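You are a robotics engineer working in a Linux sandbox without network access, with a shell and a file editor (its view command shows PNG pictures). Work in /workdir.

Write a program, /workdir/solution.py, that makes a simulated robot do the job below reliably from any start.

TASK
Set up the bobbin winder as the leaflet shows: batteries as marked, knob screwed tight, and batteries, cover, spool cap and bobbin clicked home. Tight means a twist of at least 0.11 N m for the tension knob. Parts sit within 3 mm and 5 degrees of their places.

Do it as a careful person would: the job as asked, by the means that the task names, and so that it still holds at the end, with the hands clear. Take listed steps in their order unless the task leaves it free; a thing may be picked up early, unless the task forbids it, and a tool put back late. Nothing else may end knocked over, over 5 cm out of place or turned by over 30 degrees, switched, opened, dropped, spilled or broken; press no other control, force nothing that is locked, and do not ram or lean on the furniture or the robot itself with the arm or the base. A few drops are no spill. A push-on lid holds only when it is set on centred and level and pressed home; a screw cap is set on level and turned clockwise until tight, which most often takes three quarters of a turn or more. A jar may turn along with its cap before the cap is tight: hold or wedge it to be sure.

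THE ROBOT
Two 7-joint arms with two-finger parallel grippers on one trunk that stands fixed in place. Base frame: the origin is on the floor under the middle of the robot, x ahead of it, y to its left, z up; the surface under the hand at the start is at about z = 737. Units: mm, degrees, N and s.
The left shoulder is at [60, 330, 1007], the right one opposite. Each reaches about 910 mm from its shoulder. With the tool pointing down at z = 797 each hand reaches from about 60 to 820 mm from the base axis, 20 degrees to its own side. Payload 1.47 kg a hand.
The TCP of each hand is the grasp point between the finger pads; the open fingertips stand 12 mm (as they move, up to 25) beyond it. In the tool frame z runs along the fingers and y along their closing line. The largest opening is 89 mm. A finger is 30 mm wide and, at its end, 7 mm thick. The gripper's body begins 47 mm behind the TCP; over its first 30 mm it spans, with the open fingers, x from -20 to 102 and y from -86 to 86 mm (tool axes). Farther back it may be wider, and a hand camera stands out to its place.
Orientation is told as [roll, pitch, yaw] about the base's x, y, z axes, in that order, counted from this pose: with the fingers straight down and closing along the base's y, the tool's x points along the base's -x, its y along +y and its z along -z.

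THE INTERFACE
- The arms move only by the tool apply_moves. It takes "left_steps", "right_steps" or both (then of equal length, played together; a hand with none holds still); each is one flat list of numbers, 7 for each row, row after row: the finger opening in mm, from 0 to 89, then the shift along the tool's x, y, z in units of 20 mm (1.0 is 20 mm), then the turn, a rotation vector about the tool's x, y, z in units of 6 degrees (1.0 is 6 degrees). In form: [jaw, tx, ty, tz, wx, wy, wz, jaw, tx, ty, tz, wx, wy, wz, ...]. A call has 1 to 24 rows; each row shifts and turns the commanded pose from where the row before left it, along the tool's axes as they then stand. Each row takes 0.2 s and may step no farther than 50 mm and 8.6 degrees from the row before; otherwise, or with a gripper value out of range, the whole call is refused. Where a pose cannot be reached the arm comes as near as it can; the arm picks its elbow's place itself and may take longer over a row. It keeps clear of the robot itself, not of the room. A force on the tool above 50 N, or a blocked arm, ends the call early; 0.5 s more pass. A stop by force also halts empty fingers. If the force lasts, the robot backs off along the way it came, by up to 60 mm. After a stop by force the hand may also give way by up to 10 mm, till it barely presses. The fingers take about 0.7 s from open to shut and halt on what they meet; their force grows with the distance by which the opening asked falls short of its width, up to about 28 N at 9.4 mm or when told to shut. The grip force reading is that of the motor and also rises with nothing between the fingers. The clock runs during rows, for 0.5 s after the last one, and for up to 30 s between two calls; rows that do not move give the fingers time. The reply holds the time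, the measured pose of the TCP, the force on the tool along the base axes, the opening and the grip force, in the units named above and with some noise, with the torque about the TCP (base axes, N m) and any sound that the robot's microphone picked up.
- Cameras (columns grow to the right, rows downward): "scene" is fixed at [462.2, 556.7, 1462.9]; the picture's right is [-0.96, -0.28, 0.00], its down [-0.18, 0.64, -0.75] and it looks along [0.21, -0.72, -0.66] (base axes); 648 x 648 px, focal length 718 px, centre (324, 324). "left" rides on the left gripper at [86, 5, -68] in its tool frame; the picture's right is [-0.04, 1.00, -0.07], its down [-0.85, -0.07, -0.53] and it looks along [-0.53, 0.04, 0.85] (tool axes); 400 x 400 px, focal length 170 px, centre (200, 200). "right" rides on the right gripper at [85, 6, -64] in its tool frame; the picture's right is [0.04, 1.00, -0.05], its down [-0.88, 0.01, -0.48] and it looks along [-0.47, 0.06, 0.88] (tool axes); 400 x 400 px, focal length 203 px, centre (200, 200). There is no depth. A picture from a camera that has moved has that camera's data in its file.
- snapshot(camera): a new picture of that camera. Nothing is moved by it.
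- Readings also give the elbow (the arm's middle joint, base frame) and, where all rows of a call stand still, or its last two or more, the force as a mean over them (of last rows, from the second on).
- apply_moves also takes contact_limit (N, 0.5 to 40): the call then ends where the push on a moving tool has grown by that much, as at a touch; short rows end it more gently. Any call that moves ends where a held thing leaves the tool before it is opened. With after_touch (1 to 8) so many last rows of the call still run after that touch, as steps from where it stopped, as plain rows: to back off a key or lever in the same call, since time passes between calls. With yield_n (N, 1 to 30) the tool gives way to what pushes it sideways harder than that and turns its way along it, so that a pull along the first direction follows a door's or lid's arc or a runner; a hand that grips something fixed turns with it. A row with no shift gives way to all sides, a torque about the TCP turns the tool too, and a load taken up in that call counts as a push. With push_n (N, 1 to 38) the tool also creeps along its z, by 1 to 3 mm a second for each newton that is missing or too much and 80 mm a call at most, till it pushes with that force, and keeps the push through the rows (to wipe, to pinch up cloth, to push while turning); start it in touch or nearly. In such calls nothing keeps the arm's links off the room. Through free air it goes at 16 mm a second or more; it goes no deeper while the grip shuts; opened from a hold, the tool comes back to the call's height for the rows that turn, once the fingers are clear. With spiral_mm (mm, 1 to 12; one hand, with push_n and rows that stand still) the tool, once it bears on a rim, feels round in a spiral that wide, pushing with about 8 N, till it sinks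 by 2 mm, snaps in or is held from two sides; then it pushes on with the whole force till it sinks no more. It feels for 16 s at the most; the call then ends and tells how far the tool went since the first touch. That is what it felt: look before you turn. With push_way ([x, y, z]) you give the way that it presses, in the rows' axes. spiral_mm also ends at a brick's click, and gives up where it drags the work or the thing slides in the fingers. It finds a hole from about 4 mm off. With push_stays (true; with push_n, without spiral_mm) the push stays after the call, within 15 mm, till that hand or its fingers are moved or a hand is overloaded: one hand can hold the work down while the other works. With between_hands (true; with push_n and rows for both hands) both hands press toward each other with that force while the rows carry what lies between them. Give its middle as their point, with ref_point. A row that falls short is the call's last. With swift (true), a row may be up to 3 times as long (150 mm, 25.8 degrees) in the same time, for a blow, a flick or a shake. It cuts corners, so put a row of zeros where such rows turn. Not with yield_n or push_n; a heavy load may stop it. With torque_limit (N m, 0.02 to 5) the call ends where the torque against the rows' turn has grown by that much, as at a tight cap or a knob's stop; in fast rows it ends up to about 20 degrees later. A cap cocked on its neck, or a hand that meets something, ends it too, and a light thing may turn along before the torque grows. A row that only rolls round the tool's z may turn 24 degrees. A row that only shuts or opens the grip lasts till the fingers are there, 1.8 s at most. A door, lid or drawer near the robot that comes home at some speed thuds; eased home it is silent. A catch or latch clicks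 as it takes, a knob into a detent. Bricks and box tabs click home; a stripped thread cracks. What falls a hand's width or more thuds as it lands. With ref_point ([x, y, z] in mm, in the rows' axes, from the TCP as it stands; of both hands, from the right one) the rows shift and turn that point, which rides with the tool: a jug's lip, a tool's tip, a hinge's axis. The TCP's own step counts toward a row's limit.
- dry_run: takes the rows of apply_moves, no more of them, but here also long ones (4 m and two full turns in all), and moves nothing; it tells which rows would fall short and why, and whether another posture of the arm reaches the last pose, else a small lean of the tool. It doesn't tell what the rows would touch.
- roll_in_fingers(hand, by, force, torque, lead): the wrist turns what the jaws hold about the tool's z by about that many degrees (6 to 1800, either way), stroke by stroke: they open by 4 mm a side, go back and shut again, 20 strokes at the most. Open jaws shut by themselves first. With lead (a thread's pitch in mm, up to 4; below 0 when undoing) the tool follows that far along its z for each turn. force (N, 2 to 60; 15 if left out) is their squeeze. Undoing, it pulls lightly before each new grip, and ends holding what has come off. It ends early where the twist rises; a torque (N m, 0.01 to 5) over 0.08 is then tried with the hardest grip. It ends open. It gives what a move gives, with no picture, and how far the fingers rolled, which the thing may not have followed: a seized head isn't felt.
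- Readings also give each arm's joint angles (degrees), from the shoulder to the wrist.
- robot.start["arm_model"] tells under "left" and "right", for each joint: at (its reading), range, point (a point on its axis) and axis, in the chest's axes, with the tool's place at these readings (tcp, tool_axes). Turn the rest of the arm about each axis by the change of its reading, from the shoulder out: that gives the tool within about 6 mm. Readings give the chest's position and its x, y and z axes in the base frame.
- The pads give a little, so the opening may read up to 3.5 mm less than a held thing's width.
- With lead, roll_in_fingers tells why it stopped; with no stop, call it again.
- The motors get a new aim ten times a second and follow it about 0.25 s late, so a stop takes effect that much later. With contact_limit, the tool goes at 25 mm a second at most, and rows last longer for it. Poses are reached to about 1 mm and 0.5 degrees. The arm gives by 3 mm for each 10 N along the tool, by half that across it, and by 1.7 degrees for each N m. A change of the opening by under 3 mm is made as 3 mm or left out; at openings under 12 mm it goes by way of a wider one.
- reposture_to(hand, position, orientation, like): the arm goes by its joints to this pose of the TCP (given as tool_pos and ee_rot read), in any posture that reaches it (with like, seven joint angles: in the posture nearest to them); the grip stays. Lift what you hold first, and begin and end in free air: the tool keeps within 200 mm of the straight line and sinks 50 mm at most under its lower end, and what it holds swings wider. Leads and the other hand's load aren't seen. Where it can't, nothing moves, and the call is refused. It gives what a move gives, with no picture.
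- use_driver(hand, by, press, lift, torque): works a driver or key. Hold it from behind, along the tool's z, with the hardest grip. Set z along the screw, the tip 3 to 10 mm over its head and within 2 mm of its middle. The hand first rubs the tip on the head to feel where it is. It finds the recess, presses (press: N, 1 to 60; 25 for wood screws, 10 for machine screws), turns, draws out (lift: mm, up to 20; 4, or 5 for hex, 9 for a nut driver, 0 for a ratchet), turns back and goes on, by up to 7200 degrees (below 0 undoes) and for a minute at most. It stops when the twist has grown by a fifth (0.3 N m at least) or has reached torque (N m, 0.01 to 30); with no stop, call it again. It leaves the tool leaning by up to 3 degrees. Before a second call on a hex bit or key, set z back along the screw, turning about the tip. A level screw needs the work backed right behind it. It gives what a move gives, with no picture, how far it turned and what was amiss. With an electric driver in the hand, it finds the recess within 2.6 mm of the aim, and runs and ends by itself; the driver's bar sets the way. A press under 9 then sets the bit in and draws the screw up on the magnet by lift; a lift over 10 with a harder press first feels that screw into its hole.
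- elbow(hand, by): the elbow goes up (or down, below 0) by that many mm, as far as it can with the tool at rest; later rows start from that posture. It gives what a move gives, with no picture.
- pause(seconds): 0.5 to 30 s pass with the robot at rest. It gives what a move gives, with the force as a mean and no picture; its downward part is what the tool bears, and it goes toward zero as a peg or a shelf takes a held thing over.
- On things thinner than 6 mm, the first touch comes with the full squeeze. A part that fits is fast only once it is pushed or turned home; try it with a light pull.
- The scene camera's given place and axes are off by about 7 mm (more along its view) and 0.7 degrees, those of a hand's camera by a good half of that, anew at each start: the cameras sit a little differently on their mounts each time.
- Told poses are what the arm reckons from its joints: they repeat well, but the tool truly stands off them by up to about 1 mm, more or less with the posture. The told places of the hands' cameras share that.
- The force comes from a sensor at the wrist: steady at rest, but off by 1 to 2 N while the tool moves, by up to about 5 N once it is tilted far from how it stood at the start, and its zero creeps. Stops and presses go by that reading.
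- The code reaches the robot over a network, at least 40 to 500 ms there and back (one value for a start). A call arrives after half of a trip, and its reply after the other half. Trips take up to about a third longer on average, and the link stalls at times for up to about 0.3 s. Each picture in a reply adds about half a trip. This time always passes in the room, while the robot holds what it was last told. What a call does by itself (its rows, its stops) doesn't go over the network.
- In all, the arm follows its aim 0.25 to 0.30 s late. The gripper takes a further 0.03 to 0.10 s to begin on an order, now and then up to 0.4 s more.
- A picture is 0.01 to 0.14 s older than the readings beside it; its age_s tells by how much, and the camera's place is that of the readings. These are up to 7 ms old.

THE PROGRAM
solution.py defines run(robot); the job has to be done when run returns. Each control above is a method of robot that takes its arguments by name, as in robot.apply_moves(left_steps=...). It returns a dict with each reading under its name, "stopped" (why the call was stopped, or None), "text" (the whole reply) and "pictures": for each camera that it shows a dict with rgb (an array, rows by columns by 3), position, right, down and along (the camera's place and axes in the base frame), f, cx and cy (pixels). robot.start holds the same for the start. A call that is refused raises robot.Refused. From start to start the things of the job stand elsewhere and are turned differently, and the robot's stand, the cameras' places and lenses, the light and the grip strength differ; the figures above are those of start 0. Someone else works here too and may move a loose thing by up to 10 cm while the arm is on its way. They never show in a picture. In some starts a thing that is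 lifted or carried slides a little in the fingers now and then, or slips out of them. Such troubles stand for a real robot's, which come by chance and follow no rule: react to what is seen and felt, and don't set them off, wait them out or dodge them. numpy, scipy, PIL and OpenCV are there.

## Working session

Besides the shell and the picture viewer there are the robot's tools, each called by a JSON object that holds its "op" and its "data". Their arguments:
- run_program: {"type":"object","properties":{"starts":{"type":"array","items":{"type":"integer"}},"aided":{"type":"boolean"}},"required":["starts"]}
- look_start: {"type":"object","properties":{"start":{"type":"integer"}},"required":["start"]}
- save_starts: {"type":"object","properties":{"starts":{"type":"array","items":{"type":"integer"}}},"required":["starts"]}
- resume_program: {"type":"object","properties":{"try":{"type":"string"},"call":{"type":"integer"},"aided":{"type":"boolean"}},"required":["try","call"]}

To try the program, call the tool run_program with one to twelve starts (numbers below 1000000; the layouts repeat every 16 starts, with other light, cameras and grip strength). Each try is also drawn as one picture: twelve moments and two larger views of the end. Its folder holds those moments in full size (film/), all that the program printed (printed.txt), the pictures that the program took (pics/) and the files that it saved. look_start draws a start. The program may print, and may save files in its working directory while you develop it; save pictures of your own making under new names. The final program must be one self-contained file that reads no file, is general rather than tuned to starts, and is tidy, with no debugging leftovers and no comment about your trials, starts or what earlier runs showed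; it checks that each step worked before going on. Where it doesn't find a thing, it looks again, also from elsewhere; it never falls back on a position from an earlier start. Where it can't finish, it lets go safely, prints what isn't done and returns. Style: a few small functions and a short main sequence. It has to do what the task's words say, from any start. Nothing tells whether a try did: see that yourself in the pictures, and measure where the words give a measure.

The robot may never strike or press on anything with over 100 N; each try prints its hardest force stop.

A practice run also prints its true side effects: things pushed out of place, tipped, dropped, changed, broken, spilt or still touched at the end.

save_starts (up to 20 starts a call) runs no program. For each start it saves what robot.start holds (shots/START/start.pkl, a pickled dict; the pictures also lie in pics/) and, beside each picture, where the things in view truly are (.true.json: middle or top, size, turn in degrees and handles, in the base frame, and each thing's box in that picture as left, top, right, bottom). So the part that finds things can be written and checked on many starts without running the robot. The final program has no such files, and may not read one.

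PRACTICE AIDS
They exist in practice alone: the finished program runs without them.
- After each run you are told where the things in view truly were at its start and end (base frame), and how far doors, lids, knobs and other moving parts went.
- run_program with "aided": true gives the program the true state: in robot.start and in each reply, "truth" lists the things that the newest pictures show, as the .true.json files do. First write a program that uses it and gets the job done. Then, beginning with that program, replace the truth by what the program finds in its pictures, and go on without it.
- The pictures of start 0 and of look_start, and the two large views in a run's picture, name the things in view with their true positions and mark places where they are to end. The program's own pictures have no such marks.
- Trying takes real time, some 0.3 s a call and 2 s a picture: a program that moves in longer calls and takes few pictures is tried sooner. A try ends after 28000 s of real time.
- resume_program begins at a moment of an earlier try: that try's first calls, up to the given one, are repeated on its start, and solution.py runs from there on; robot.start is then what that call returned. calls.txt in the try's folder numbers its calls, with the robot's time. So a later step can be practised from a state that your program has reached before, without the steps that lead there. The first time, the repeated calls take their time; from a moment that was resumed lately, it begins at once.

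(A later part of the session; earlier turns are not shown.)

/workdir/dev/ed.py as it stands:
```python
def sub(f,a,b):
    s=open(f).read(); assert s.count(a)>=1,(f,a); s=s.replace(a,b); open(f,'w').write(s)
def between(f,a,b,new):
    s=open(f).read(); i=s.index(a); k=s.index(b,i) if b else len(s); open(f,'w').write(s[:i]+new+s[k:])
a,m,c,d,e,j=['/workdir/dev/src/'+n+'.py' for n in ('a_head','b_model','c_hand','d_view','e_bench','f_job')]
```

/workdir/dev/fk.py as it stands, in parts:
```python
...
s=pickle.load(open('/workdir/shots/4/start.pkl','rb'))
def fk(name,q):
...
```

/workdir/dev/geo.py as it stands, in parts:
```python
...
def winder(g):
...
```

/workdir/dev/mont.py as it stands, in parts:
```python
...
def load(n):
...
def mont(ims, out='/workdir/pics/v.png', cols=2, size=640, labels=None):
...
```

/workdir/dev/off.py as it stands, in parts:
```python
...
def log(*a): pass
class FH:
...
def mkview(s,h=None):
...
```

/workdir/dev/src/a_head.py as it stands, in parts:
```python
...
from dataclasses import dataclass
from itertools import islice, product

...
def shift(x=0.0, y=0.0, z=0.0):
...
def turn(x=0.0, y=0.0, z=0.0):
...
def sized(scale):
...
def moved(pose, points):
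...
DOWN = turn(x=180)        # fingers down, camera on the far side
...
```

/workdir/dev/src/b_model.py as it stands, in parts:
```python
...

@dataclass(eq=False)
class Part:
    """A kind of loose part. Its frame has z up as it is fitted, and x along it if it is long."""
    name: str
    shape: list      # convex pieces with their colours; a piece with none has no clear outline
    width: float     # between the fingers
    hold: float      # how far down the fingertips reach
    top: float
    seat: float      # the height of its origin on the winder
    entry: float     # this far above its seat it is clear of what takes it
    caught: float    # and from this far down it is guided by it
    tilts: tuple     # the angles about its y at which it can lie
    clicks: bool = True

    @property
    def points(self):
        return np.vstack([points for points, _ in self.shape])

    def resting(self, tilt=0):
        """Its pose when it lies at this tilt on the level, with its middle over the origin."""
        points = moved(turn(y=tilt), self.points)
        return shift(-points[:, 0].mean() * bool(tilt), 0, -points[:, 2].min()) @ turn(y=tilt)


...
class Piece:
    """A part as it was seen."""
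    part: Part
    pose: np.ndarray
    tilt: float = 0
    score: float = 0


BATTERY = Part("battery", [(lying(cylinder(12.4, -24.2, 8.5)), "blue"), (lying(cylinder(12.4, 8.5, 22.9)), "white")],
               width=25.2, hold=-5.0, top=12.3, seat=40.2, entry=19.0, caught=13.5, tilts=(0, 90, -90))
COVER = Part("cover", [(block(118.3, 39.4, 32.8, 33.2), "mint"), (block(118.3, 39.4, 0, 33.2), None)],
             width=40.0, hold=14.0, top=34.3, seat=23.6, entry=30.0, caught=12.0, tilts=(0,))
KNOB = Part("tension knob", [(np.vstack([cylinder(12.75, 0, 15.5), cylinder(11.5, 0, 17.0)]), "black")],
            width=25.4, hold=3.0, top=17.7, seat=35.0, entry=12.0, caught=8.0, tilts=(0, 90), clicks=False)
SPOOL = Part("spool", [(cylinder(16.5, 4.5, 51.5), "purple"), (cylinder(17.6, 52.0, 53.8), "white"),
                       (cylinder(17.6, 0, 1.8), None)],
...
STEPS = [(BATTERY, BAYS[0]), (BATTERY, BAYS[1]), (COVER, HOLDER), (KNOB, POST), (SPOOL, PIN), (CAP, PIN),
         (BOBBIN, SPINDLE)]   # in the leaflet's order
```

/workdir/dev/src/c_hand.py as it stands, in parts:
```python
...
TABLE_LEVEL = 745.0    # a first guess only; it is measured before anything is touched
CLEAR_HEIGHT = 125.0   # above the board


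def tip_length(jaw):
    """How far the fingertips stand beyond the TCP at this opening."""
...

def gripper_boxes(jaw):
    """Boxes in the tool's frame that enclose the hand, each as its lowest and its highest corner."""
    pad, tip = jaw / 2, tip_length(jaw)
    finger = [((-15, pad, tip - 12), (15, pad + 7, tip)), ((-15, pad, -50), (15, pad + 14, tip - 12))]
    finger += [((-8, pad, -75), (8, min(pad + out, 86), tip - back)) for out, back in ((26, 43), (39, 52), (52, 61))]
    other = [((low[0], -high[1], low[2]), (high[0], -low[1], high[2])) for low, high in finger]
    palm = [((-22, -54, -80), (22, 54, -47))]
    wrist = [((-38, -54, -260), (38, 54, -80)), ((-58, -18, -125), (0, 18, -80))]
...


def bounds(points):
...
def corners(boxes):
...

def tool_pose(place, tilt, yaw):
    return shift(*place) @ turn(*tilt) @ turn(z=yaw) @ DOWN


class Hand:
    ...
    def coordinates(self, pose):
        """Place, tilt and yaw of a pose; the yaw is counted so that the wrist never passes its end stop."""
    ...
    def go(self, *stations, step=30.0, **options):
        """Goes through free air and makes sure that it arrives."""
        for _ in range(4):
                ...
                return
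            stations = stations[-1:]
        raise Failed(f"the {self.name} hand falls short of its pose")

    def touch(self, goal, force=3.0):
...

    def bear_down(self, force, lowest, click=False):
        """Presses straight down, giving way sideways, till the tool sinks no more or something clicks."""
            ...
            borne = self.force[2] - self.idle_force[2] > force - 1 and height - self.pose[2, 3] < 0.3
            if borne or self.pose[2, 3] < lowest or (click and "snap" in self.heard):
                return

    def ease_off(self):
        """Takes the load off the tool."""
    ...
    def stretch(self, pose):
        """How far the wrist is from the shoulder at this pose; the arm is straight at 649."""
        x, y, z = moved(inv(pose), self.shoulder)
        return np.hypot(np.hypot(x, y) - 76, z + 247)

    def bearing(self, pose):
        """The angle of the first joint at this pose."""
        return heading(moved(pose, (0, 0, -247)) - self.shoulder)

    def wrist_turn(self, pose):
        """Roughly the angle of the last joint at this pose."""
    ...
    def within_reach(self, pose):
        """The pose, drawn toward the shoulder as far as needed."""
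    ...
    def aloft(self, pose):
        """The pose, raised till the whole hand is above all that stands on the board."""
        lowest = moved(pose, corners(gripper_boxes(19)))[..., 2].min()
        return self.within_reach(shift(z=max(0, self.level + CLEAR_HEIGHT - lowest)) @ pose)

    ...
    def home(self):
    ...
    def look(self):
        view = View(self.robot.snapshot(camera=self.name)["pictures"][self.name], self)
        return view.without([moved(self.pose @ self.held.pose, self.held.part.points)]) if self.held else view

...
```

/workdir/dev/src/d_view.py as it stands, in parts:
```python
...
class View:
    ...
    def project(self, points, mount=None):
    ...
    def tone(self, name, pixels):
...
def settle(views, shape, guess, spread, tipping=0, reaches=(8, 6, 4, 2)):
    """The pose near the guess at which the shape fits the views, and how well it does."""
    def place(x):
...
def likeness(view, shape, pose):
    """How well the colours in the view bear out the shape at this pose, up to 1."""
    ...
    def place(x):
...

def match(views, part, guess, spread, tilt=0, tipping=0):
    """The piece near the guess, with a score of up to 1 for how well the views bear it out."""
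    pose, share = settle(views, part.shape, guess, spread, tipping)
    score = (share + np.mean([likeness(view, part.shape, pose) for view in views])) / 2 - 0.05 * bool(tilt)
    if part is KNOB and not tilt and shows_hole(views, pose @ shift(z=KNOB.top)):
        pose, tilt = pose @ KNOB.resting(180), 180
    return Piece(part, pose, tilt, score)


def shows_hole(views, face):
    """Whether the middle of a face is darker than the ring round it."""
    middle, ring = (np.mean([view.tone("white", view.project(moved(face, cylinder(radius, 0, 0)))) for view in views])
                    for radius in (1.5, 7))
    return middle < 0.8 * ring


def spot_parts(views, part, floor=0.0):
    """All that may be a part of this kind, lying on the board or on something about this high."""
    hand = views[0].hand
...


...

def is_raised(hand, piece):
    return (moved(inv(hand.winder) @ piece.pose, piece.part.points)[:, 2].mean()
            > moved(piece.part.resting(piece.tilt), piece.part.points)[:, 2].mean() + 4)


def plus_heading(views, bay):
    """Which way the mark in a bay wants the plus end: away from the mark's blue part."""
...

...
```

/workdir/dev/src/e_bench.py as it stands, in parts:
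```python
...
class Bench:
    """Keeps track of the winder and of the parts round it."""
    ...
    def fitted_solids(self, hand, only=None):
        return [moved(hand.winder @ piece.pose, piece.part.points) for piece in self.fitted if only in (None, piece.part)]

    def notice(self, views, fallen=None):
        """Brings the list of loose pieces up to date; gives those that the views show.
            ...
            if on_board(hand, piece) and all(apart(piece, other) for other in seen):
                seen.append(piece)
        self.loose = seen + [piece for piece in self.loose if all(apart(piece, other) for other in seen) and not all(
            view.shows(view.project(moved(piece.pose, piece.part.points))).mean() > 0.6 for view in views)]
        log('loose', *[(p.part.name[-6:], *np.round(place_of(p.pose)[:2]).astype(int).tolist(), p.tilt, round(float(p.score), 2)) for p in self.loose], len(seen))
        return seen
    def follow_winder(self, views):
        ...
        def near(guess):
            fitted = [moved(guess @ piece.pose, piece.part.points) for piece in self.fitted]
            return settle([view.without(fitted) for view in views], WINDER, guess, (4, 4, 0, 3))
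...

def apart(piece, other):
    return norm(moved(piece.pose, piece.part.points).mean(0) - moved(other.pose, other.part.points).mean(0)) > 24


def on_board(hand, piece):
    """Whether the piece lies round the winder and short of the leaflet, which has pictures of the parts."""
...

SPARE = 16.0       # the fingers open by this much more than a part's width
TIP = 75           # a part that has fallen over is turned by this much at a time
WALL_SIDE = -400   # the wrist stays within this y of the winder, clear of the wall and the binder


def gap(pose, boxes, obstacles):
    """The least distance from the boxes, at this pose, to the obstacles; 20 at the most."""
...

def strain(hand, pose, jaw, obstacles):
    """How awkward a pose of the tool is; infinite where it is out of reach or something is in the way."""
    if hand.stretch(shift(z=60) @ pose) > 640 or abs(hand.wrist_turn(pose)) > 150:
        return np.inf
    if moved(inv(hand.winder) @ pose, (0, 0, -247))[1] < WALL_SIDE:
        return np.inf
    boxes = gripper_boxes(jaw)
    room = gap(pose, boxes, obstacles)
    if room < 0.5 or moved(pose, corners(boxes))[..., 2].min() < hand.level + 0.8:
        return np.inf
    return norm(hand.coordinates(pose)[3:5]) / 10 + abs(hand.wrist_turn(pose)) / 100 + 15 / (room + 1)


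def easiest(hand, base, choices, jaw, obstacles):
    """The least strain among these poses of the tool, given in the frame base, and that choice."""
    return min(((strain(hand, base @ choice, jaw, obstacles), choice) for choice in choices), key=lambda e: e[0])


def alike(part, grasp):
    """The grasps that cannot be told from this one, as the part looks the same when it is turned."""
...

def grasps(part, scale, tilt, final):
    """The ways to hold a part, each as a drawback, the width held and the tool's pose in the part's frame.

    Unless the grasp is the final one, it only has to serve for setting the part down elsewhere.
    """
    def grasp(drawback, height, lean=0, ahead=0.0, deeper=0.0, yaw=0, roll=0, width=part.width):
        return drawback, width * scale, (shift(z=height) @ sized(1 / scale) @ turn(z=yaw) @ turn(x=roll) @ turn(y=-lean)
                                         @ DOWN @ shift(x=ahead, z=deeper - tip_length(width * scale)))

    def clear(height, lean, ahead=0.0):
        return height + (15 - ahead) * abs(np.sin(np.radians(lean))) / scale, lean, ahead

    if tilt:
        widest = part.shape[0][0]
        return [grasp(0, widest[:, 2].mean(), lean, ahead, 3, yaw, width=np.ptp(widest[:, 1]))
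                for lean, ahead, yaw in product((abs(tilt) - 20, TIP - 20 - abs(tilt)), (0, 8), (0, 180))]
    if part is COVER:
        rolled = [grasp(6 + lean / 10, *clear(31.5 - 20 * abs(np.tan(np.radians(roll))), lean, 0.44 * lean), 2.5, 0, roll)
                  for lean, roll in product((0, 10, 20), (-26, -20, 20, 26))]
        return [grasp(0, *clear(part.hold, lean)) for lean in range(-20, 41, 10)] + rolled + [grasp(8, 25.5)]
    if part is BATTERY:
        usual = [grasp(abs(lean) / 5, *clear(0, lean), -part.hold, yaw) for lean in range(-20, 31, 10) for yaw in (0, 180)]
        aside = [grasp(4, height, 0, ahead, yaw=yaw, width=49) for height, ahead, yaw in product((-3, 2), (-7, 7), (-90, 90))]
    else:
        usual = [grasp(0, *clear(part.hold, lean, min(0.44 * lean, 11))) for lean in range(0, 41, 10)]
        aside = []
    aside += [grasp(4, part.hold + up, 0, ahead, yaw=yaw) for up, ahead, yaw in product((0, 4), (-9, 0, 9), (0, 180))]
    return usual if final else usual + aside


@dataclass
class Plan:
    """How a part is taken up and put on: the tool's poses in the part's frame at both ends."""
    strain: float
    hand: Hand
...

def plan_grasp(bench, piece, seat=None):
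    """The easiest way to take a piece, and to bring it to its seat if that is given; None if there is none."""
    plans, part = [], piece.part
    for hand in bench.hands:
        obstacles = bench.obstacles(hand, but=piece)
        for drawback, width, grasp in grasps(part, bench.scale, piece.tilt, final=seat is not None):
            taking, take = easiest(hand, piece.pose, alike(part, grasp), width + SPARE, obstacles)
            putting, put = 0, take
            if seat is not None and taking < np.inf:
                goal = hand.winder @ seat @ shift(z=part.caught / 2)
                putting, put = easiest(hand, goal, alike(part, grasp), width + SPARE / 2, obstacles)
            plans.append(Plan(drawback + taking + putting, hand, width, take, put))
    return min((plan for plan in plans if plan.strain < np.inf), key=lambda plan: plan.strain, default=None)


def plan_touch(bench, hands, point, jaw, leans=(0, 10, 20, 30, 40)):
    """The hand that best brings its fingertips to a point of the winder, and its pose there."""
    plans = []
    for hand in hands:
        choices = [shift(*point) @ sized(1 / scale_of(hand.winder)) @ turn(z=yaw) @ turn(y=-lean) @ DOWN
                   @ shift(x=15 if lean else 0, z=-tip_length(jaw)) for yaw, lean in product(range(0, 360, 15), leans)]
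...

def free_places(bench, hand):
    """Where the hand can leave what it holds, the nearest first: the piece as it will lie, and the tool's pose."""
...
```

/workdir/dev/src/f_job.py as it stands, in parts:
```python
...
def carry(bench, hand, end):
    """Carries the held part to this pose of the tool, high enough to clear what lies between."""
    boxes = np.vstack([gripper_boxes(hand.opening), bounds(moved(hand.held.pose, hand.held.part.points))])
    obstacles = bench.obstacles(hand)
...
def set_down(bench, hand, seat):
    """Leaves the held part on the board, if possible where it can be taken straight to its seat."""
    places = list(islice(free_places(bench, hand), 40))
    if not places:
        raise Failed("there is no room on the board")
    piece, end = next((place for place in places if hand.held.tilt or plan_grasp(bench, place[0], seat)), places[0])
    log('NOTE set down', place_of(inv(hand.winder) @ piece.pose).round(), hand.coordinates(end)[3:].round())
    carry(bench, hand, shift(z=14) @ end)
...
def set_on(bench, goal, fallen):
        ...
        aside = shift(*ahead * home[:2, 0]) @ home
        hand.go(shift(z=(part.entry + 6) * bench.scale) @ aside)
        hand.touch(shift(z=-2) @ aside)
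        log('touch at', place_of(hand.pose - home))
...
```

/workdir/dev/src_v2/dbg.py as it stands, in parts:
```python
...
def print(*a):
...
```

```bash
cd /workdir && python3 dev/summ.py 18 20 21 23 | cut -c1-620
```

```text
start20 
  batt L7 <drop 0.46 [26, 96, 73]> <! dropped> @[60,145,13]t95 L7 t7.5 d7.2 *snap p-0.3 
  batt L8 <drop 0.76 [38, 51, 81]> <! dropped> @[31,-27,40]t12 L7 <set down [-97, 0, 12] [0, -0, -5]> L10 T[-0.5,-3.8,0.7] t7.6 d5.9 *snap p-0.2 
  cove L6 <drop 0.74 [56, 65, 85]> <! dropped> @[125,115,17]t180 L8 <! the left hand falls short of its pose> <set down [-60, 150, 0] [-2, -20, -5]> @[-61,149,17]t180 L4 t26.7 S[0.4,-4.0,26.8] d26.8 t26.7 S[0.9,-6.8,26.6] d26.6 t27.0 S[1.7,-1.6,26.8] d26.8 <! the cover does not go on> <set down [-60, -150, 0] [0, -0, -5]> @[-59,-151,17]t180 L4 t27.7 S[0.6,-4.2,27.7] d27.7 t27.7 S[-0.2,-7.8,27.6] d27.6 t27.7 S[1.2,0.1,27.5] d27.5 <! the cover does not go on> <set down [-60, -150, 0] [0, -0, -5]> <! stopped in row 15 (left hand): the held thing left the tool; the com> @[-59,-152,17]t180 L4 t27.4 S[0.7,-4.4,27.3] d2
start21 
  batt L10 <drop 0.88 [30, -4, 72]> <! dropped> @[27,-30,52]t75 R3 T[3.4,-2.0,-15.6] <set down [-97, 0, 12] [54, -13, 94]> <! stopped in row 6 (right hand): the arm was blocked (forearm on somet> @[-92,15,12]t9 R6 h0.19 T[1.6,18.1,-4.2] R12 t9.1 d8.6 *snap p0.7 
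  batt L10 <drop 0.74 [29, 88, 80]> <! dropped> @[32,-27,40]t2 <! the battery is out of reach> @[32,-27,40]t2 <! the battery is out of reach> @[32,-27,40]t2 <! the battery is out of reach> @[32,-27,40]t2 L9 t8.8 d7.4 *snap p0.2 
  cove L17 <drop 0.89 [42, 24, 98]> <! dropped> @[109,64,17]t0 <! the cover is out of reach> @[109,64,17]t0 <! the cover is out of reach> @[109,64,17]t0 <! the cover is out of reach> @[109,64,17]t0 <! the cover is out of reach> @[109,64,17]t0 <! the cover is out of reach> @[109,64,17]t0 <! the cover is out of reach> @[109,64,17]t0 <! the cover is out of reach> @[109,64,17]t0 <! the cover is out of reach> <PRINT Not fitted: cover, tension knob, spool, spool cap, bobbin; the c> cpu 102.24
start23 
  batt L7 <drop 0.29 [23, 202, 72]> <! dropped> @[61,188,13]t88 L8 t8.3 d7.6 *snap p0.1 
  batt L7 <drop 0.34 [51, 133, 81]> <! dropped> @[31,-28,41]t1 R4 h0.54 T[-3.6,-13.1,-2.4] <set down [-60, 150, 12] [0, 0, 0]> R6 h0.05 T[102.1,-0.7,1.2] L7 t8.1 d6.7 *snap p0.3 
  cove L6 <drop 0.59 [57, 106, 83]> <! dropped> @[78,155,17]t180 L5 t28.3 S[4.8,2.4,27.7] d27.6 t28.1 S[1.4,-7.0,27.7] d27.5 t27.7 S[0.8,-0.5,27.5] d27.5 <! the cover does not go on> <set down [-60, 150, 0] [0, -10, 1]> @[-59,151,17]t180 R4 T[-0.3,2.6,0.5] t28.1 S[4.0,2.7,28.0] d28.0 t28.2 S[2.7,-0.3,28.2] d28.1 t28.1 S[3.8,-0.6,28.0] d28.0 <! the cover does not go on> <set down [-60, 150, 0] [0, 0, 0]> @[-58,151,17]t180 R4 t33.5 S[2.9,-3.5,33.4] d33.4 t33.4 S[3.8,4.5,33.3] d33.4 t33.3 S[2.4,-0.7,33.5] d33.5 <! the cover does not go on> <set down [-60, 150, 0] [0, 0, 0]> @[-58,150,17]t180 R4 t27.7 S[1.6,-4.0,27.7
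```

```bash
cd /workdir && grep -h -B4 -A1 "forearm on" runs/018_start21/log.txt | head -6 | cut -c1-260; grep -B7 "TROUBLE the left hand falls" runs/018_start20/log.txt | cut -c1-200 | head -8;  for s in 20 21 23; do grep "shot\|TROUBLE\|====\|^plan" runs/018_start$s/log.txt | sed 's/^#[0-9]* shot \([0-9]*\) \(.\)[a-z]* \(....\).*/\1\2\3/; s/TROUBLE \(.\{12\}\).*/!\1/; s/^plan.*/P/' | tr '\n' ' ' | cut -c60-900; echo; done; grep "^loose" runs/018_start21/log.txt | cut -c1-200 | sed -n '2,4p;8,14p'
```

```text
#89 t179.6 r apply7  [603.5, -28.2, 806.3] [24.1, 52.0, -74.5] F [-0.6, -1.8, -1.2] M [0.25, -0.06, -0.05] jaw 26.0 28.0 q [-38, 65, 63, 117, 1, 5, -99]
#90 t182.7 r apply13 {'contact_limit': 3.0} [603.4, -27.6, 789.2] [24.2, 52.0, -74.4] F [-0.6, -1.9, -0.6] M [0.33, -0.09, -0.07] jaw 26.0 28.2 q [-37, 67, 62, 117, 0, 4, -100] stopped in row 11 (right hand): the force on the tool changed by as much as was ask
#91 t184.1 r apply2  [603.8, -28.3, 789.4] [24.1, 52.1, -74.4] F [-1.0, -1.8, -0.6] M [0.32, -0.06, -0.03] jaw 26.0 27.9 q [-37, 67, 62, 116, 0, 4, -100]
#92 t185.4 r apply1  [603.9, -28.3, 789.4] [23.4, 51.9, -75.0] F [-1.0, -1.6, -0.6] M [0.26, -0.09, -0.11] jaw 35.9 0.2 q [-37, 67, 62, 116, 0, 5, -100]
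#93 t188.3 r apply6  [593.5, -36.8, 815.1] [23.9, 52.3, -73.8] F [-0.7, -1.7, -0.5] M [0.26, -0.07, -0.07] jaw 35.9 0.1 q [-41, 64, 65, 120, 0, 6, -99] the right forearm leant on something, up to 69 N hardest press of base, trunk or arm so far: 66 N stops so f
TROUBLE stopped in row 6 (right hand): the arm was blocked (forearm on something outside); the commanded pose is now the measured one
#274 shot 42 left set_on<fit_part
winder [665.45, 32.2, 739.95] -5.37 moved [-0.03, -0.39, -0.0] 0.98
TRUE cover true-est [0.03, -0.36, -12.13] dyaw 180 tilt 179 in winder [31.85, 2.28, 71.28] winder true-est [-0.45, -1.2, 0.05] -0.63
#275 t468.6 l apply2  [696.4, 39.4, 842.0] [-0.2, 20.3, 84.7] F [-1.5, 2.2, 6.8] M [0.02, 0.08, -0.01] jaw 37.6 27.6 q [4, 52, 23, 66, 1, 58, -77]
#276 t469.7 l apply2  [697.5, 38.9, 842.1] [-0.2, 20.0, 84.2] F [-3.4, 4.0, 13.1] M [0.0, 0.26, -0.07] jaw 37.6 27.9 q [5, 53, 23, 65, 0, 59, -77]
#277 t470.8 l apply2  [697.6, 38.6, 842.0] [-0.2, 20.0, 84.7] F [-2.5, 5.5, 19.0] M [0.09, 0.2, -0.15] jaw 37.6 27.8 q [5, 53, 23, 65, 0, 58, -76]
#278 t471.9 l apply2  [697.9, 38.5, 841.5] [-0.7, 20.0, 84.8] F [-2.2, 6.2, 25.6] M [0.16, 0.26, -0.05] jaw 37.6 27.6 q [5, 52, 23, 66, 0, 57, -76]
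TROUBLE the left hand falls short of its pose
ook ===== battery 9llook 10llook P 11lpick TROUBLE dropped 12rlook 13rlook 14llook 15llook P 16lpick 17lset_ 18rlook 19rlook ===== battery 20llook 21llook P 22lpick TROUBLE dropped 23rlook 24rlook 25rlook 26rlook P 27lpick 28rlook 29rlook P 30lpick 31lset_ 32rlook 33rlook ===== cover 34llook 35llook P 36lpick TROUBLE dropped 37rlook 38rlook 39llook 40llook P 41lpick 42lset_ !the left han 43rlook 44rlook 45llook 46llook P 47lpick 48lset_ !the cover do 49rlook 50rlook 51rlook 52rlook P 53lpick 54lset_ !the cover do !stopped in r 55rlook 56rlook 57rlook 58rlook P 59lpick 60lset_ !the cover do 61rlook 62rlook 63rlook 64rlook P 65lpick 66lset_ !the cover do 67rlook 68rlook 69rlook 70rlook P 71lpick 72lset_ !the cover do 73rlook 74rlook 75rlook 76rlook P 77lpick 78lset_ !the cover do 

ook ===== battery 9llook 10llook P 11lpick TROUBLE dropped 12rlook 13rlook 14rlook 15rlook P 16rpick !stopped in r 17rlook 18rlook 19rlook 20rlook P 21rpick 22rlook 23rlook P 24rpick 25rset_ 26rlook 27rlook ===== battery 28rlook 29rlook 30llook 31llook P 32lpick TROUBLE dropped 33rlook 34rlook 35llook 36llook !the battery  37rlook 38rlook 39llook 40llook !the battery  41rlook 42rlook 43llook 44llook !the battery  45rlook 46rlook 47llook 48llook P 49lpick 50lset_ 51rlook 52rlook ===== cover 53llook 54llook P 55lpick TROUBLE dropped 56rlook 57rlook 58llook 59llook !the cover is 60rlook 61rlook 62llook 63llook !the cover is 64rlook 65rlook 66llook 67llook !the cover is 68rlook 69rlook 70llook 71llook !the cover is 72rlook 73rlook 74llook 75llook !the cover is 76rlook 77rlook 78llook 79llook !the cover is 80rlook 81rlook 82llook 83ll

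ook ===== battery 9llook 10llook P 11lpick TROUBLE dropped 12rlook 13rlook 14llook 15llook P 16lpick 17lset_ 18rlook 19rlook ===== battery 20llook 21llook P 22lpick TROUBLE dropped 23rlook 24rlook 25llook 26llook P 27rpick 28llook 29llook P 30rpick 31llook 32llook 33llook 34llook P 35lpick 36lset_ 37rlook 38rlook ===== cover 39llook 40llook P 41lpick TROUBLE dropped 42rlook 43rlook 44llook 45llook P 46lpick 47lset_ !the cover do 48rlook 49rlook 50llook 51llook P 52rpick 53rset_ !the cover do 54rlook 55rlook 56llook 57llook P 58rpick 59rset_ !the cover do 60rlook 61rlook 62llook 63llook P 64rpick 65rset_ !the cover do 66rlook 67rlook 68llook 69llook P 70rpick 71rset_ !the cover do 72rlook 73rlook 74llook 75llook P 76rpick 77rset_ !the cover do 78rlook 79rlook 80llook 81llook P 82rpick 83rset_ !the cover do 84rlook 85rlook 86llook 

loose ('n knob', 662, -207, 0, 0.74) ('bobbin', 641, -282, 0, 0.68) ('spool', 761, -229, 0, 0.68) ('cover', 866, 177, 0, 0.68) ('attery', 731, -63, 90, 0.61) ('attery', 727, -61, -90, 0.55) ('attery',
loose ('n knob', 662, -208, 0, 0.97) ('spool', 760, -230, 0, 0.9) ('cover', 865, 182, 0, 0.69) ('bobbin', 641, -283, 0, 0.65) ('attery', 728, -61, -90, 0.54) ('attery', 732, -64, 90, 0.54) ('attery', 
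loose ('attery', 615, -1, 0, 0.79) ('n knob', 662, -208, 0, 0.74) ('bobbin', 641, -283, 0, 0.71) ('spool', 760, -230, 0, 0.68) ('attery', 613, -17, 0, 0.56) ('cover', 865, 182, 0, 0.69) ('attery', 766
loose ('cover', 869, 187, 0, 0.98) ('attery', 767, 249, 0, 0.84) ('attery', 751, 251, 0, 0.66) ('n knob', 662, -207, 0, 0.74) ('bobbin', 640, -282, 0, 0.67) ('spool', 760, -230, 0, 0.68) 3
loose ('attery', 797, 131, 0, 0.85) ('cover', 865, 184, 0, 0.81) ('n knob', 662, -208, 0, 0.74) ('bobbin', 640, -282, 0, 0.71) ('spool', 760, -229, 0, 0.66) ('attery', 751, 251, 0, 0.66) 5
loose ('cover', 868, 186, 0, 0.97) ('attery', 798, 132, 0, 0.77) ('attery', 794, 124, -90, 0.51) ('n knob', 662, -208, 0, 0.74) ('bobbin', 640, -282, 0, 0.71) ('spool', 760, -229, 0, 0.66) 3
loose ('attery', 797, 130, 0, 0.83) ('n knob', 662, -208, 0, 0.74) ('spool', 761, -229, 0, 0.67) ('bobbin', 641, -282, 0, 0.66) ('attery', 794, 124, -90, 0.51) ('cover', 868, 186, 0, 0.97) 4
loose ('cover', 868, 186, 0, 0.97) ('attery', 798, 132, 0, 0.76) ('attery', 794, 124, -90, 0.55) ('n knob', 662, -208, 0, 0.74) ('spool', 761, -229, 0, 0.67) ('bobbin', 641, -282, 0, 0.66) 3
loose ('cover', 865, 184, 0, 0.85) ('attery', 797, 130, 0, 0.83) ('n knob', 662, -208, 0, 0.74) ('bobbin', 641, -283, 0, 0.71) ('spool', 761, -230, 0, 0.67) ('attery', 794, 124, -90, 0.55) 5
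loose ('cover', 868, 186, 0, 0.97) ('attery', 798, 132, 0, 0.76) ('attery', 794, 124, -90, 0.51) ('n knob', 662, -208, 0, 0.74) ('bobbin', 641, -283, 0, 0.71) ('spool', 761, -230, 0, 0.67) 3
```

```bash
cd /workdir && cat > dev/mm.py <<'E'
import sys; sys.path.insert(0,'/workdir/dev')
from mont import *
# usage: mm.py cols size RUN:start/i,j,k ...
cols,size=int(sys.argv[1]),int(sys.argv[2]); L=[]
for a in sys.argv[3:]:
    r,ii=a.split('/'); S=load(r); L+=[(f"{r.split(':')[-1]}/{i}",S[int(i)]) for i in ii.split(',')]
mont([s['rgb'][40:300,70:330] for _,s in L],cols=cols,size=size,labels=[n for n,_ in L])
E
python3 dev/mm.py 4 320 18:20/39,40,41,36 18:21/14,15,16,35,58,59 18:23/44,45; python3 - <<'E'
import sys; sys.path.insert(0,'/workdir/dev')
from fk import *
print(fk('right',[-41, 64, 65, 120, 0, 6, -99])[0].round())
E
```

```text
[[  60. -330. 1007.]
 [  60. -330. 1007.]
 [ 259. -503. 1135.]
 [ 297. -473. 1115.]
 [ 473. -223.  942.]
 [ 473. -223.  942.]
 [ 566. -157.  898.]
 [ 596.  -36.  813.]]
```

View /workdir/pics/v.png

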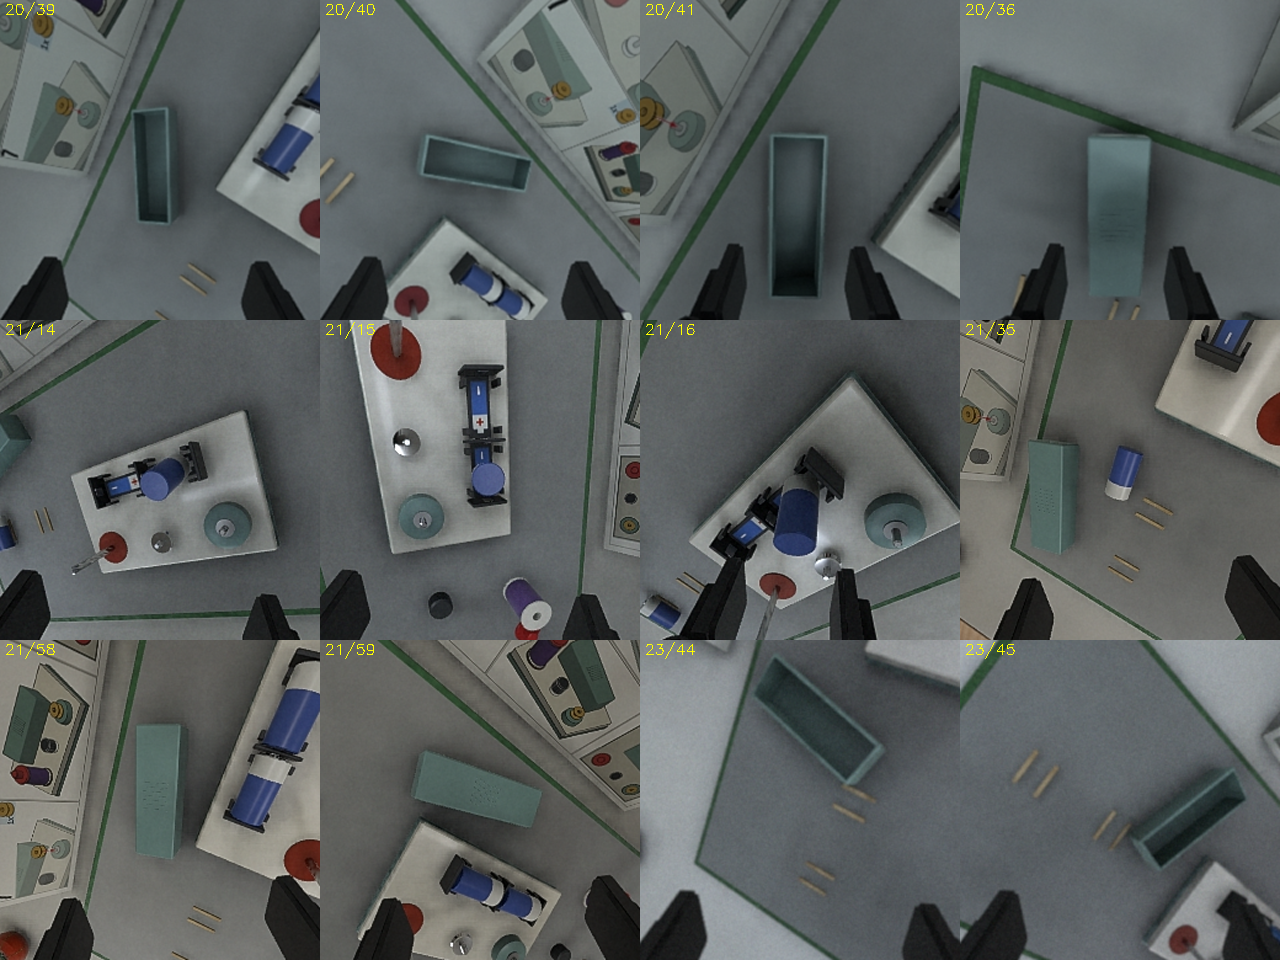

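```bash
cd /workdir/dev
python3 - <<'E'
from ed import *
sub(m,"entry=30.0, caught=12.0, tilts=(0,))","entry=30.0, caught=12.0, tilts=(0, 90))")
sub(m,'''    def resting(self, tilt=0):
        """Its pose when it lies at this tilt on the level, with its middle over the origin."""
        points = moved(turn(y=tilt), self.points)
        return shift(-points[:, 0].mean() * bool(tilt), 0, -points[:, 2].min()) @ turn(y=tilt)''','''    @property
    def middle(self):
        return (self.points.min(0) + self.points.max(0)) / 2

    def resting(self, tilt=0):
        """Its pose when it lies at this tilt on the level, with its middle over the origin."""
        pose = turn(y=tilt) @ shift(*-self.middle)
        return shift(z=-moved(pose, self.points)[:, 2].min()) @ pose''')
sub(m,'''    score: float = 0
''','''    score: float = 0

    @property
    def points(self):
        return moved(self.pose, self.part.points)

    @property
    def middle(self):
        return moved(self.pose, self.part.middle)
''')
between(d,'def match(','def spot_parts','''def match(views, part, guess, spread, tilt=0, tipping=0):
    """The piece near the guess, with a score of up to 1 for how well the views bear it out."""
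    pose, share = settle(views, part.shape, guess, spread, tipping)
    score = (share + np.mean([likeness(view, part.shape, pose) for view in views])) / 2
    return Piece(part, pose, tilt, score - 0.05 * bool(tilt))


def is_upside_down(views, piece):
    """Whether the knob or the cover shows its dark hollow in place of its plain top."""
    if piece.part not in (KNOB, COVER) or piece.tilt:
        return False
    top = [(*share * point[:2], piece.part.top - 1) for point in piece.part.points for share in (0.1, 0.35, 0.55, 0.75)]
    shades = [np.percentile(view.tone("white", view.project(moved(piece.pose, top))), (8, 65)) for view in views]
    log('NOTE hollow', *[round(dark / light, 2) for dark, light in shades])
    return max(dark / light for dark, light in shades) < 0.8


''')
between(d,'def is_raised','def plus_heading','''def is_raised(hand, piece):
    return moved(inv(hand.winder), piece.middle)[2] > moved(piece.part.resting(piece.tilt), piece.part.middle)[2] + 4


''')
sub(e,'''                seen.append(piece)
''','''                seen.append(piece)
                if piece.part is fallen and is_upside_down(views, piece):
                    piece.pose, piece.tilt = piece.pose @ fallen.resting(180), 180
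''')
between(e,'def apart','def on_board','''def apart(piece, other):
    return norm((piece.middle - other.middle)[:2]) > 21


''')
sub(e,'moved(piece.pose, piece.part.points)','piece.points')
sub(e,'moved(hand.winder @ piece.pose, piece.part.points)','moved(hand.winder, piece.points)')
sub(e,'moved(guess @ piece.pose, piece.part.points)','moved(guess, piece.points)')
sub(e,'moved(inv(hand.winder) @ piece.pose, piece.part.points)','moved(inv(hand.winder), piece.points)')
sub(c,'moved(self.pose @ self.held.pose, self.held.part.points)','moved(self.pose, self.held.points)')
sub(j,'bounds(moved(hand.held.pose, hand.held.part.points))','bounds(hand.held.points)')
sub(e,"TIP = 75           # a part that has fallen over is turned by this much at a time\n","")
between(e,'def strain','def easiest','''def strain(hand, pose, jaw, obstacles):
    """How awkward a pose of the tool is; infinite where it is out of reach or something is in the way."""
    if pose[2, 2] > -0.3 or hand.stretch(shift(z=60) @ pose) > 640 or lowest(pose, jaw) < hand.level + 0.8:
        return np.inf
    tilt, twist = norm(hand.coordinates(pose)[3:5]), abs(hand.wrist_turn(pose))
    if twist + max(tilt, 20) > 170 or near_wall(hand, pose):
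        return np.inf
    room = gap(pose, gripper_boxes(jaw), obstacles)
    return tilt / 10 + twist / 100 + 15 / (room + 1) if room > 0.5 else np.inf


def near_wall(hand, pose):
    """Whether the wrist or the elbow would come near the wall and the binder on the right."""
    elbow_out = hand.name == "right" and (turn(z=-hand.bearing(pose)) @ pose)[1, 2] > 0.25
    return elbow_out or moved(inv(hand.winder) @ pose, WRIST)[1] < -400


''')
sub(e,"WALL_SIDE = -400   # the wrist stays within this y of the winder, clear of the wall and the binder\n","")
sub(e,"SPARE = 16.0       #","SPARE = 16.0   #")
between(e,'def grasps','@dataclass','''def grasps(part, scale, tilt, final):
    """The ways to hold a part, each as a drawback, the width held and the tool's pose in the part's frame.

    Unless the grasp is the final one, it only has to serve for setting the part down elsewhere.
    """
    def grasp(drawback, height, lean=0, ahead=0.0, deeper=0.0, yaw=0, roll=0, along=0, width=part.width):
        pose = shift(along, 0, height) @ sized(1 / scale) @ turn(z=yaw) @ turn(x=roll) @ turn(y=-lean) @ DOWN
        return drawback, width * scale, pose @ shift(x=ahead, z=deeper - tip_length(width * scale))

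    def clear(height, lean, ahead=0.0):
        return height + (15 - ahead) * abs(np.sin(np.radians(lean))) / scale, lean, ahead

    def rolled(rolls, places):
        return [grasp(6 + lean / 10, *clear(31.5 - 20 * np.tan(np.radians(roll)), lean, 0.44 * lean), 2.5, 0, side * roll, at)
                for lean, roll, side, at in product((0, 10, 20), rolls, (-1, 1), places)]

    if tilt:
        return [grasp(0, part.middle[2], side * (tilt - np.sign(tilt) * start), ahead, 4, 90 - 90 * side, 0, at,
                      np.ptp(part.points[:, 1]))
                for start, side, ahead, at in product((20, 35, 55, 70), (-1, 1), (0, 8), (-42, 42) if part is COVER else (0,))]
    if part is COVER:
        usual = [grasp(0, *clear(part.hold, lean)) for lean in range(-20, 41, 10)]
        usual += rolled((20, 26), (0,)) + [grasp(8, 25.5)]
        aside = rolled((10, 20, 30, 36), (-38, 38))
    elif part is BATTERY:
        usual = [grasp(abs(lean) / 5, *clear(0, lean), -part.hold, yaw) for lean in range(-20, 31, 10) for yaw in (0, 180)]
        aside = [grasp(4, up, 0, ahead, yaw=yaw, width=49) for up, ahead, yaw in product((-3, 2), (-7, 7), (-90, 90))]
    else:
        usual, aside = [grasp(0, *clear(part.hold, lean, min(0.44 * lean, 11))) for lean in range(0, 41, 10)], []
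    aside += [grasp(4, part.hold + up, 0, ahead, yaw=yaw) for up, ahead, yaw in product((0, 4), (-9, 0, 9), (0, 180))]
    return usual if final else usual + aside


''')
between(e,'def plan_grasp','def plan_touch','''def plan_grasp(bench, piece, seat=None):
    """The easiest way to bring a piece to its seat or, if none is given, to a free place; None if there is no way."""
    plans, part = [], piece.part
    for hand in bench.hands:
        obstacles = bench.obstacles(hand, but=piece)
        for drawback, width, grasp in grasps(part, bench.scale, piece.tilt, final=seat is not None):
            taking, take = easiest(hand, piece.pose, alike(part, grasp), width + SPARE, obstacles)
            held = Piece(part, inv(take), piece.tilt)
            if taking == np.inf or gap(np.eye(4), gripper_boxes(width)[-5:], held.points) < 2:
                continue
            if seat is None:
                putting, put = next(free_places(hand, held, width, obstacles), [np.inf])[0], take
            else:
                goal = hand.winder @ seat @ shift(z=part.caught / 2)
                putting, put = easiest(hand, goal, alike(part, grasp), width + SPARE / 2, obstacles)
            plans.append(Plan(drawback + taking + putting, hand, width, take, put))
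    return min((plan for plan in plans if plan.strain < np.inf), key=lambda plan: plan.strain, default=None)


''')
between(e,'def free_places',None,'''def free_places(hand, held, width, obstacles):
    """Where the hand can leave a held piece: the strain, the piece as it will lie and the tool's pose.

    A piece that has fallen over is turned to its next face, or as near to that as the hand can lean.
    """
    part = held.part
    rest = max([0] + [tilt for tilt in part.tilts if tilt < held.tilt])
    spots = [(-97, y) for y in (0, -60, 60)] + [(-60, side * y) for y in range(150, 301, 30) for side in (-1, 1)]
    spots.sort(key=lambda spot: spot[1] * hand.shoulder[1] < 0)
    for short, fall in ((0, 0), (15, 6), (50, 6)) if held.tilt else ((0, 0),):
        lying = shift(z=fall) @ part.resting(rest + short * np.sign(held.tilt))
        tool = max((lying @ grasp for grasp in alike(part, inv(held.pose))), key=lambda pose: lowest(pose, width))
        for spot, yaw in product(spots, range(0, 360, 30)) if lowest(tool, width) > 0 else ():
            ground = shift(*spot) @ turn(z=yaw)
            effort = strain(hand, hand.winder @ ground @ tool, width + SPARE, obstacles)
            if (effort < 11 and moved(ground @ lying, part.points)[:, 0].min() > BOARD_EDGE
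                    and gap(hand.winder @ ground @ lying, bounds(part.points), obstacles) > 17):
                yield (effort + short / 2, Piece(part, hand.winder @ ground @ part.resting(rest), rest),
                       hand.winder @ ground @ tool)
''')
sub(e,"SPARE = 16.0   # the fingers open by this much more than a part's width\n","SPARE = 16.0        # the fingers open by this much more than a part's width\nBOARD_EDGE = -124   # in the winder's frame\n")
sub(c,'''def tool_pose(''','''def lowest(pose, jaw):
    """The height of the hand's lowest point at this pose."""
    return pose[2, 3] + (gripper_boxes(jaw) * pose[2, :3]).min(1).sum(1).min()


def tool_pose(''')
sub(c,'''        lowest = moved(pose, corners(gripper_boxes(19)))[..., 2].min()
        return self.within_reach(shift(z=max(0, self.level + CLEAR_HEIGHT - lowest)) @ pose)''','''        return self.within_reach(shift(z=max(0, self.level + CLEAR_HEIGHT - lowest(pose, 19))) @ pose)''')
sub(c,'force, lowest, click','force, limit, click'); sub(c,'self.pose[2, 3] < lowest or','self.pose[2, 3] < limit or')
sub(c,'CLEAR_HEIGHT = 125.0   # above the board\n','CLEAR_HEIGHT = 140.0   # above the board\nWRIST = (0, 0, -247)   # in the tool\'s frame\n')
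sub(c,'moved(pose, (0, 0, -247))','moved(pose, WRIST)')
sub(c,'''        x, y, z = moved(inv(pose), self.shoulder)
        return np.hypot(np.hypot(x, y) - 76, z + 247)''','''        x, y, z = moved(inv(pose), self.shoulder) - WRIST
        return np.hypot(np.hypot(x, y) - 76, z)''')
sub(c,'def gripper_boxes','@lru_cache(maxsize=None)\ndef gripper_boxes')
sub(a,'from itertools','from functools import lru_cache\nfrom itertools')
sub(c,'''                return
            stations = stations[-1:]
''','''                return
            if norm(self.force - self.idle_force) > 7:
                self.ease_off()
                break
            stations = stations[-1:]
''')
sub(j,'''        hand.go(shift(z=(part.entry + 6) * bench.scale) @ aside)
''','''        hand.go(shift(z=hand.pose[2, 3] - home[2, 3]) @ aside)
''')
sub(j,'''    places = list(islice(free_places(bench, hand), 40))''','''    places = list(islice(free_places(hand, hand.held, hand.opening, bench.obstacles(hand)), 30))''')
sub(j,'''    piece, end = next((place for place in places if hand.held.tilt or plan_grasp(bench, place[0], seat)), places[0])
''','''    _, piece, end = next((place for place in places if plan_grasp(bench, place[1], None if place[1].tilt else seat)),
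                         places[0])
''')
sub(j,'if possible where it can be taken straight to its seat','if possible where it can be taken on toward its seat')
E
cat > exp/plan.py <<'E'
import sys; sys.path.insert(0,'/workdir/dev')
from off import *
import off
def fake(run,i,nfit):
    S=load(run); b=Bench.__new__(Bench); b.hands=b.right,b.left=FH('right'),FH('left'); b.loose=[]
    for h in b.hands: h.winder=S[i]['winder']; h.mount=S[i]['mount']
    b.fitted=[Piece(p,shift(*s,p.seat)@turn(z=-90)) for p,s in STEPS[:nfit]]
    h=b.right if S[i]['cam']=='right' else b.left
    return b,[mkview(S[i],h),mkview(S[i+1],h)]
def chain(b,piece,nfit):
    part,s=STEPS[nfit]; seat=shift(*s,part.seat)@turn(z=-90)
    for _ in range(4):
        t=time.time()
        if not piece.tilt and not is_raised(b.right,piece) and plan_grasp(b,piece,seat): print('   direct'); return
        p=plan_grasp(b,piece)
        if not p: print('   NONE',round(time.time()-t,1)); return
        b.loose=[q for q in b.loose if q is not piece]
        places=list(islice(free_places(p.hand,Piece(part,inv(p.take),piece.tilt),p.width,b.obstacles(p.hand)),30))
        e,new,end=next((pl for pl in places if plan_grasp(b,pl[1],None if pl[1].tilt else seat)),places[0])
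        print('  ',p.hand.name,round(p.strain,1),'take',p.hand.coordinates(piece.pose@p.take).round(),'put',p.hand.coordinates(end).round(),round(e,1),new.tilt,round(time.time()-t,1))
        piece=new; b.loose.insert(0,piece)
if __name__=='__main__':
    off.log=lambda *a: print('  ',*a) if a[0].startswith('NOTE') else 0
    for run,i,n in (('18:20',34,2),('18:20',39,2),('18:23',44,2),('18:21',58,2),('18:21',14,0),('18:21',35,1),('17:23',47,3),('17:23',42,3)):
        b,V=fake(run,i,n); part=STEPS[n][0]
        P=[p for p in b.notice(V,part) if p.part is part]; print(run,i,[(p.middle.round(),p.tilt,round(p.score,2)) for p in P]); chain(b,P[0],n)
    for n,tilt in ((4,90),(5,127),(5,180),(6,90)):
        for yaw in (0,90,180,270):
            b,V=fake('17:23',42,n); part=STEPS[n][0]; print(part.name,tilt,yaw)
            chain(b,Piece(part,b.right.winder@shift(20,-190)@turn(z=yaw)@part.resting(tilt),tilt),n)
E
python3 exp/plan.py 2>&1 | grep -v direct
```

```text
   NOTE hollow 0.95 0.96
18:20 34 [(array([803., 252., 756.]), 0, np.float64(0.92))]
   NOTE hollow 0.6 0.73
18:20 39 [(array([793., 127., 756.]), 180, np.float64(0.91))]
   left 11.3 take [769. 177. 770. -63. -31. -64.] put [589.  40. 851.   2.  20.  -6.] 2.9 90 0.5
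   right 11.6 take [558.  43. 768.  -5. -55.  -6.] put [ 585. -214.  772.  -35.    3.   84.] 4.8 0 0.5
   NOTE hollow 0.79 0.57
18:23 44 [(array([714., 104., 772.]), 180, np.float64(0.86))]
   right 11.3 take [663. 118. 790. -15. -53. -16.] put [ 563. -111.  867.   -1.   35.    1.] 4.4 90 0.4
   right 11.2 take [ 529. -111.  870.    1.  -70.    1.] put [ 631. -226.  788.   10.   17.  -29.] 3.1 0 0.3
   NOTE hollow 0.96 0.93
18:21 58 [(array([831.,  22., 773.]), 0, np.float64(0.98))]
   NONE 0.1
18:21 14 [(array([728., -61., 825.]), -90, np.float64(0.54))]
   right 17.3 take [731. -71. 845.   9.  -3. -61.] put [ 599. -320.  799.  -51.  -21.  -68.] 14.7 0 0.2
18:21 35 [(array([798., 131., 768.]), 0, np.float64(0.77))]
   NOTE hollow 0.51 0.2
17:23 47 [(array([ 627., -195.,  764.]), 180, np.float64(0.98))]
   right 18.5 take [ 615. -199.  783.   19.  -52.   20.] put [529. -53. 793.   0. -20. 180.] 11.7 90 0.2
   left 33.6 take [ 543.  -53.  791.   -0.   20. -180.] put [ 529.  -53.  794.    0.  -20. -180.] 29.1 0 0.4
   NOTE hollow 0.96 0.96
17:23 42 [(array([ 640., -228.,  764.]), 0, np.float64(0.97))]
spool 90 0
   right 11.1 take [ 667. -240.  792.   -0.   20.    0.] put [ 561. -200.  789.    0.  -70.    0.] 8.3 0 0.2
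spool 90 90
   right 18.5 take [ 660. -228.  790.  -35.   -0.  -90.] put [ 574. -189.  808.  -35.  -20.  120.] 13.2 0 0.3
spool 90 180
   right 11.1 take [ 643. -240.  788.    0.  -70.    0.] put [ 593. -208.  799.   10.   17.  -30.] 3.2 0 0.3
spool 90 270
   NONE 0.0
spool cap 127 0
   right 34.8 take [ 674. -240.  783.   -0.   20.    0.] put [ 568. -200.  799.    0.  -57.    0.] 32.0 0 0.2
spool cap 127 90
   NONE 0.1
spool cap 127 180
   right 34.7 take [ 648. -240.  785.    0.  -55.    0.] put [ 594. -208.  797.   11.   19.  -30.] 28.4 0 0.3
spool cap 127 270
   NONE 0.1
spool cap 180 0
   right 8.1 take [ 648. -243.  782.   14.  -53.   15.] put [551. -53. 787.   0.  -2.   0.] 1.8 127 0.4
   right 35.1 take [532. -53. 785.   0. -55.   0.] put [ 594. -208.  797.   11.   19.  -30.] 28.4 0 0.3
spool cap 180 90
   right 8.1 take [ 648. -243.  782.   14.  -53.   15.] put [551. -53. 787.   0.  -2.   0.] 1.8 127 0.4
   right 35.1 take [532. -53. 785.   0. -55.   0.] put [ 594. -208.  797.   11.   19.  -30.] 28.4 0 0.3
spool cap 180 180
   right 8.1 take [ 648. -243.  782.   14.  -53.   15.] put [551. -53. 787.   0.  -2.   0.] 1.8 127 0.4
   right 35.1 take [532. -53. 785.   0. -55.   0.] put [ 594. -208.  797.   11.   19.  -30.] 28.4 0 0.3
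spool cap 180 270
   right 8.1 take [ 648. -243.  782.   14.  -53.   15.] put [551. -53. 787.   0.  -2.   0.] 1.8 127 0.4
   right 35.1 take [532. -53. 785.   0. -55.   0.] put [ 594. -208.  797.   11.   19.  -30.] 28.4 0 0.3
bobbin 90 0
   right 30.9 take [ 667. -240.  788.   -0.   20.    0.] put [537. -53. 794.   0. -20.   0.] 28.1 0 0.4
bobbin 90 90
   right 32.9 take [ 660. -240.  791.  -20.   -0.  -90.] put [529. -53. 791.   0. -20. 180.] 29.2 0 0.4
bobbin 90 180
   right 18.0 take [ 647. -240.  787.    0.  -55.    0.] put [529. -53. 787.   0. -20. 180.] 11.7 0 0.4
bobbin 90 270
   NONE 0.1
```

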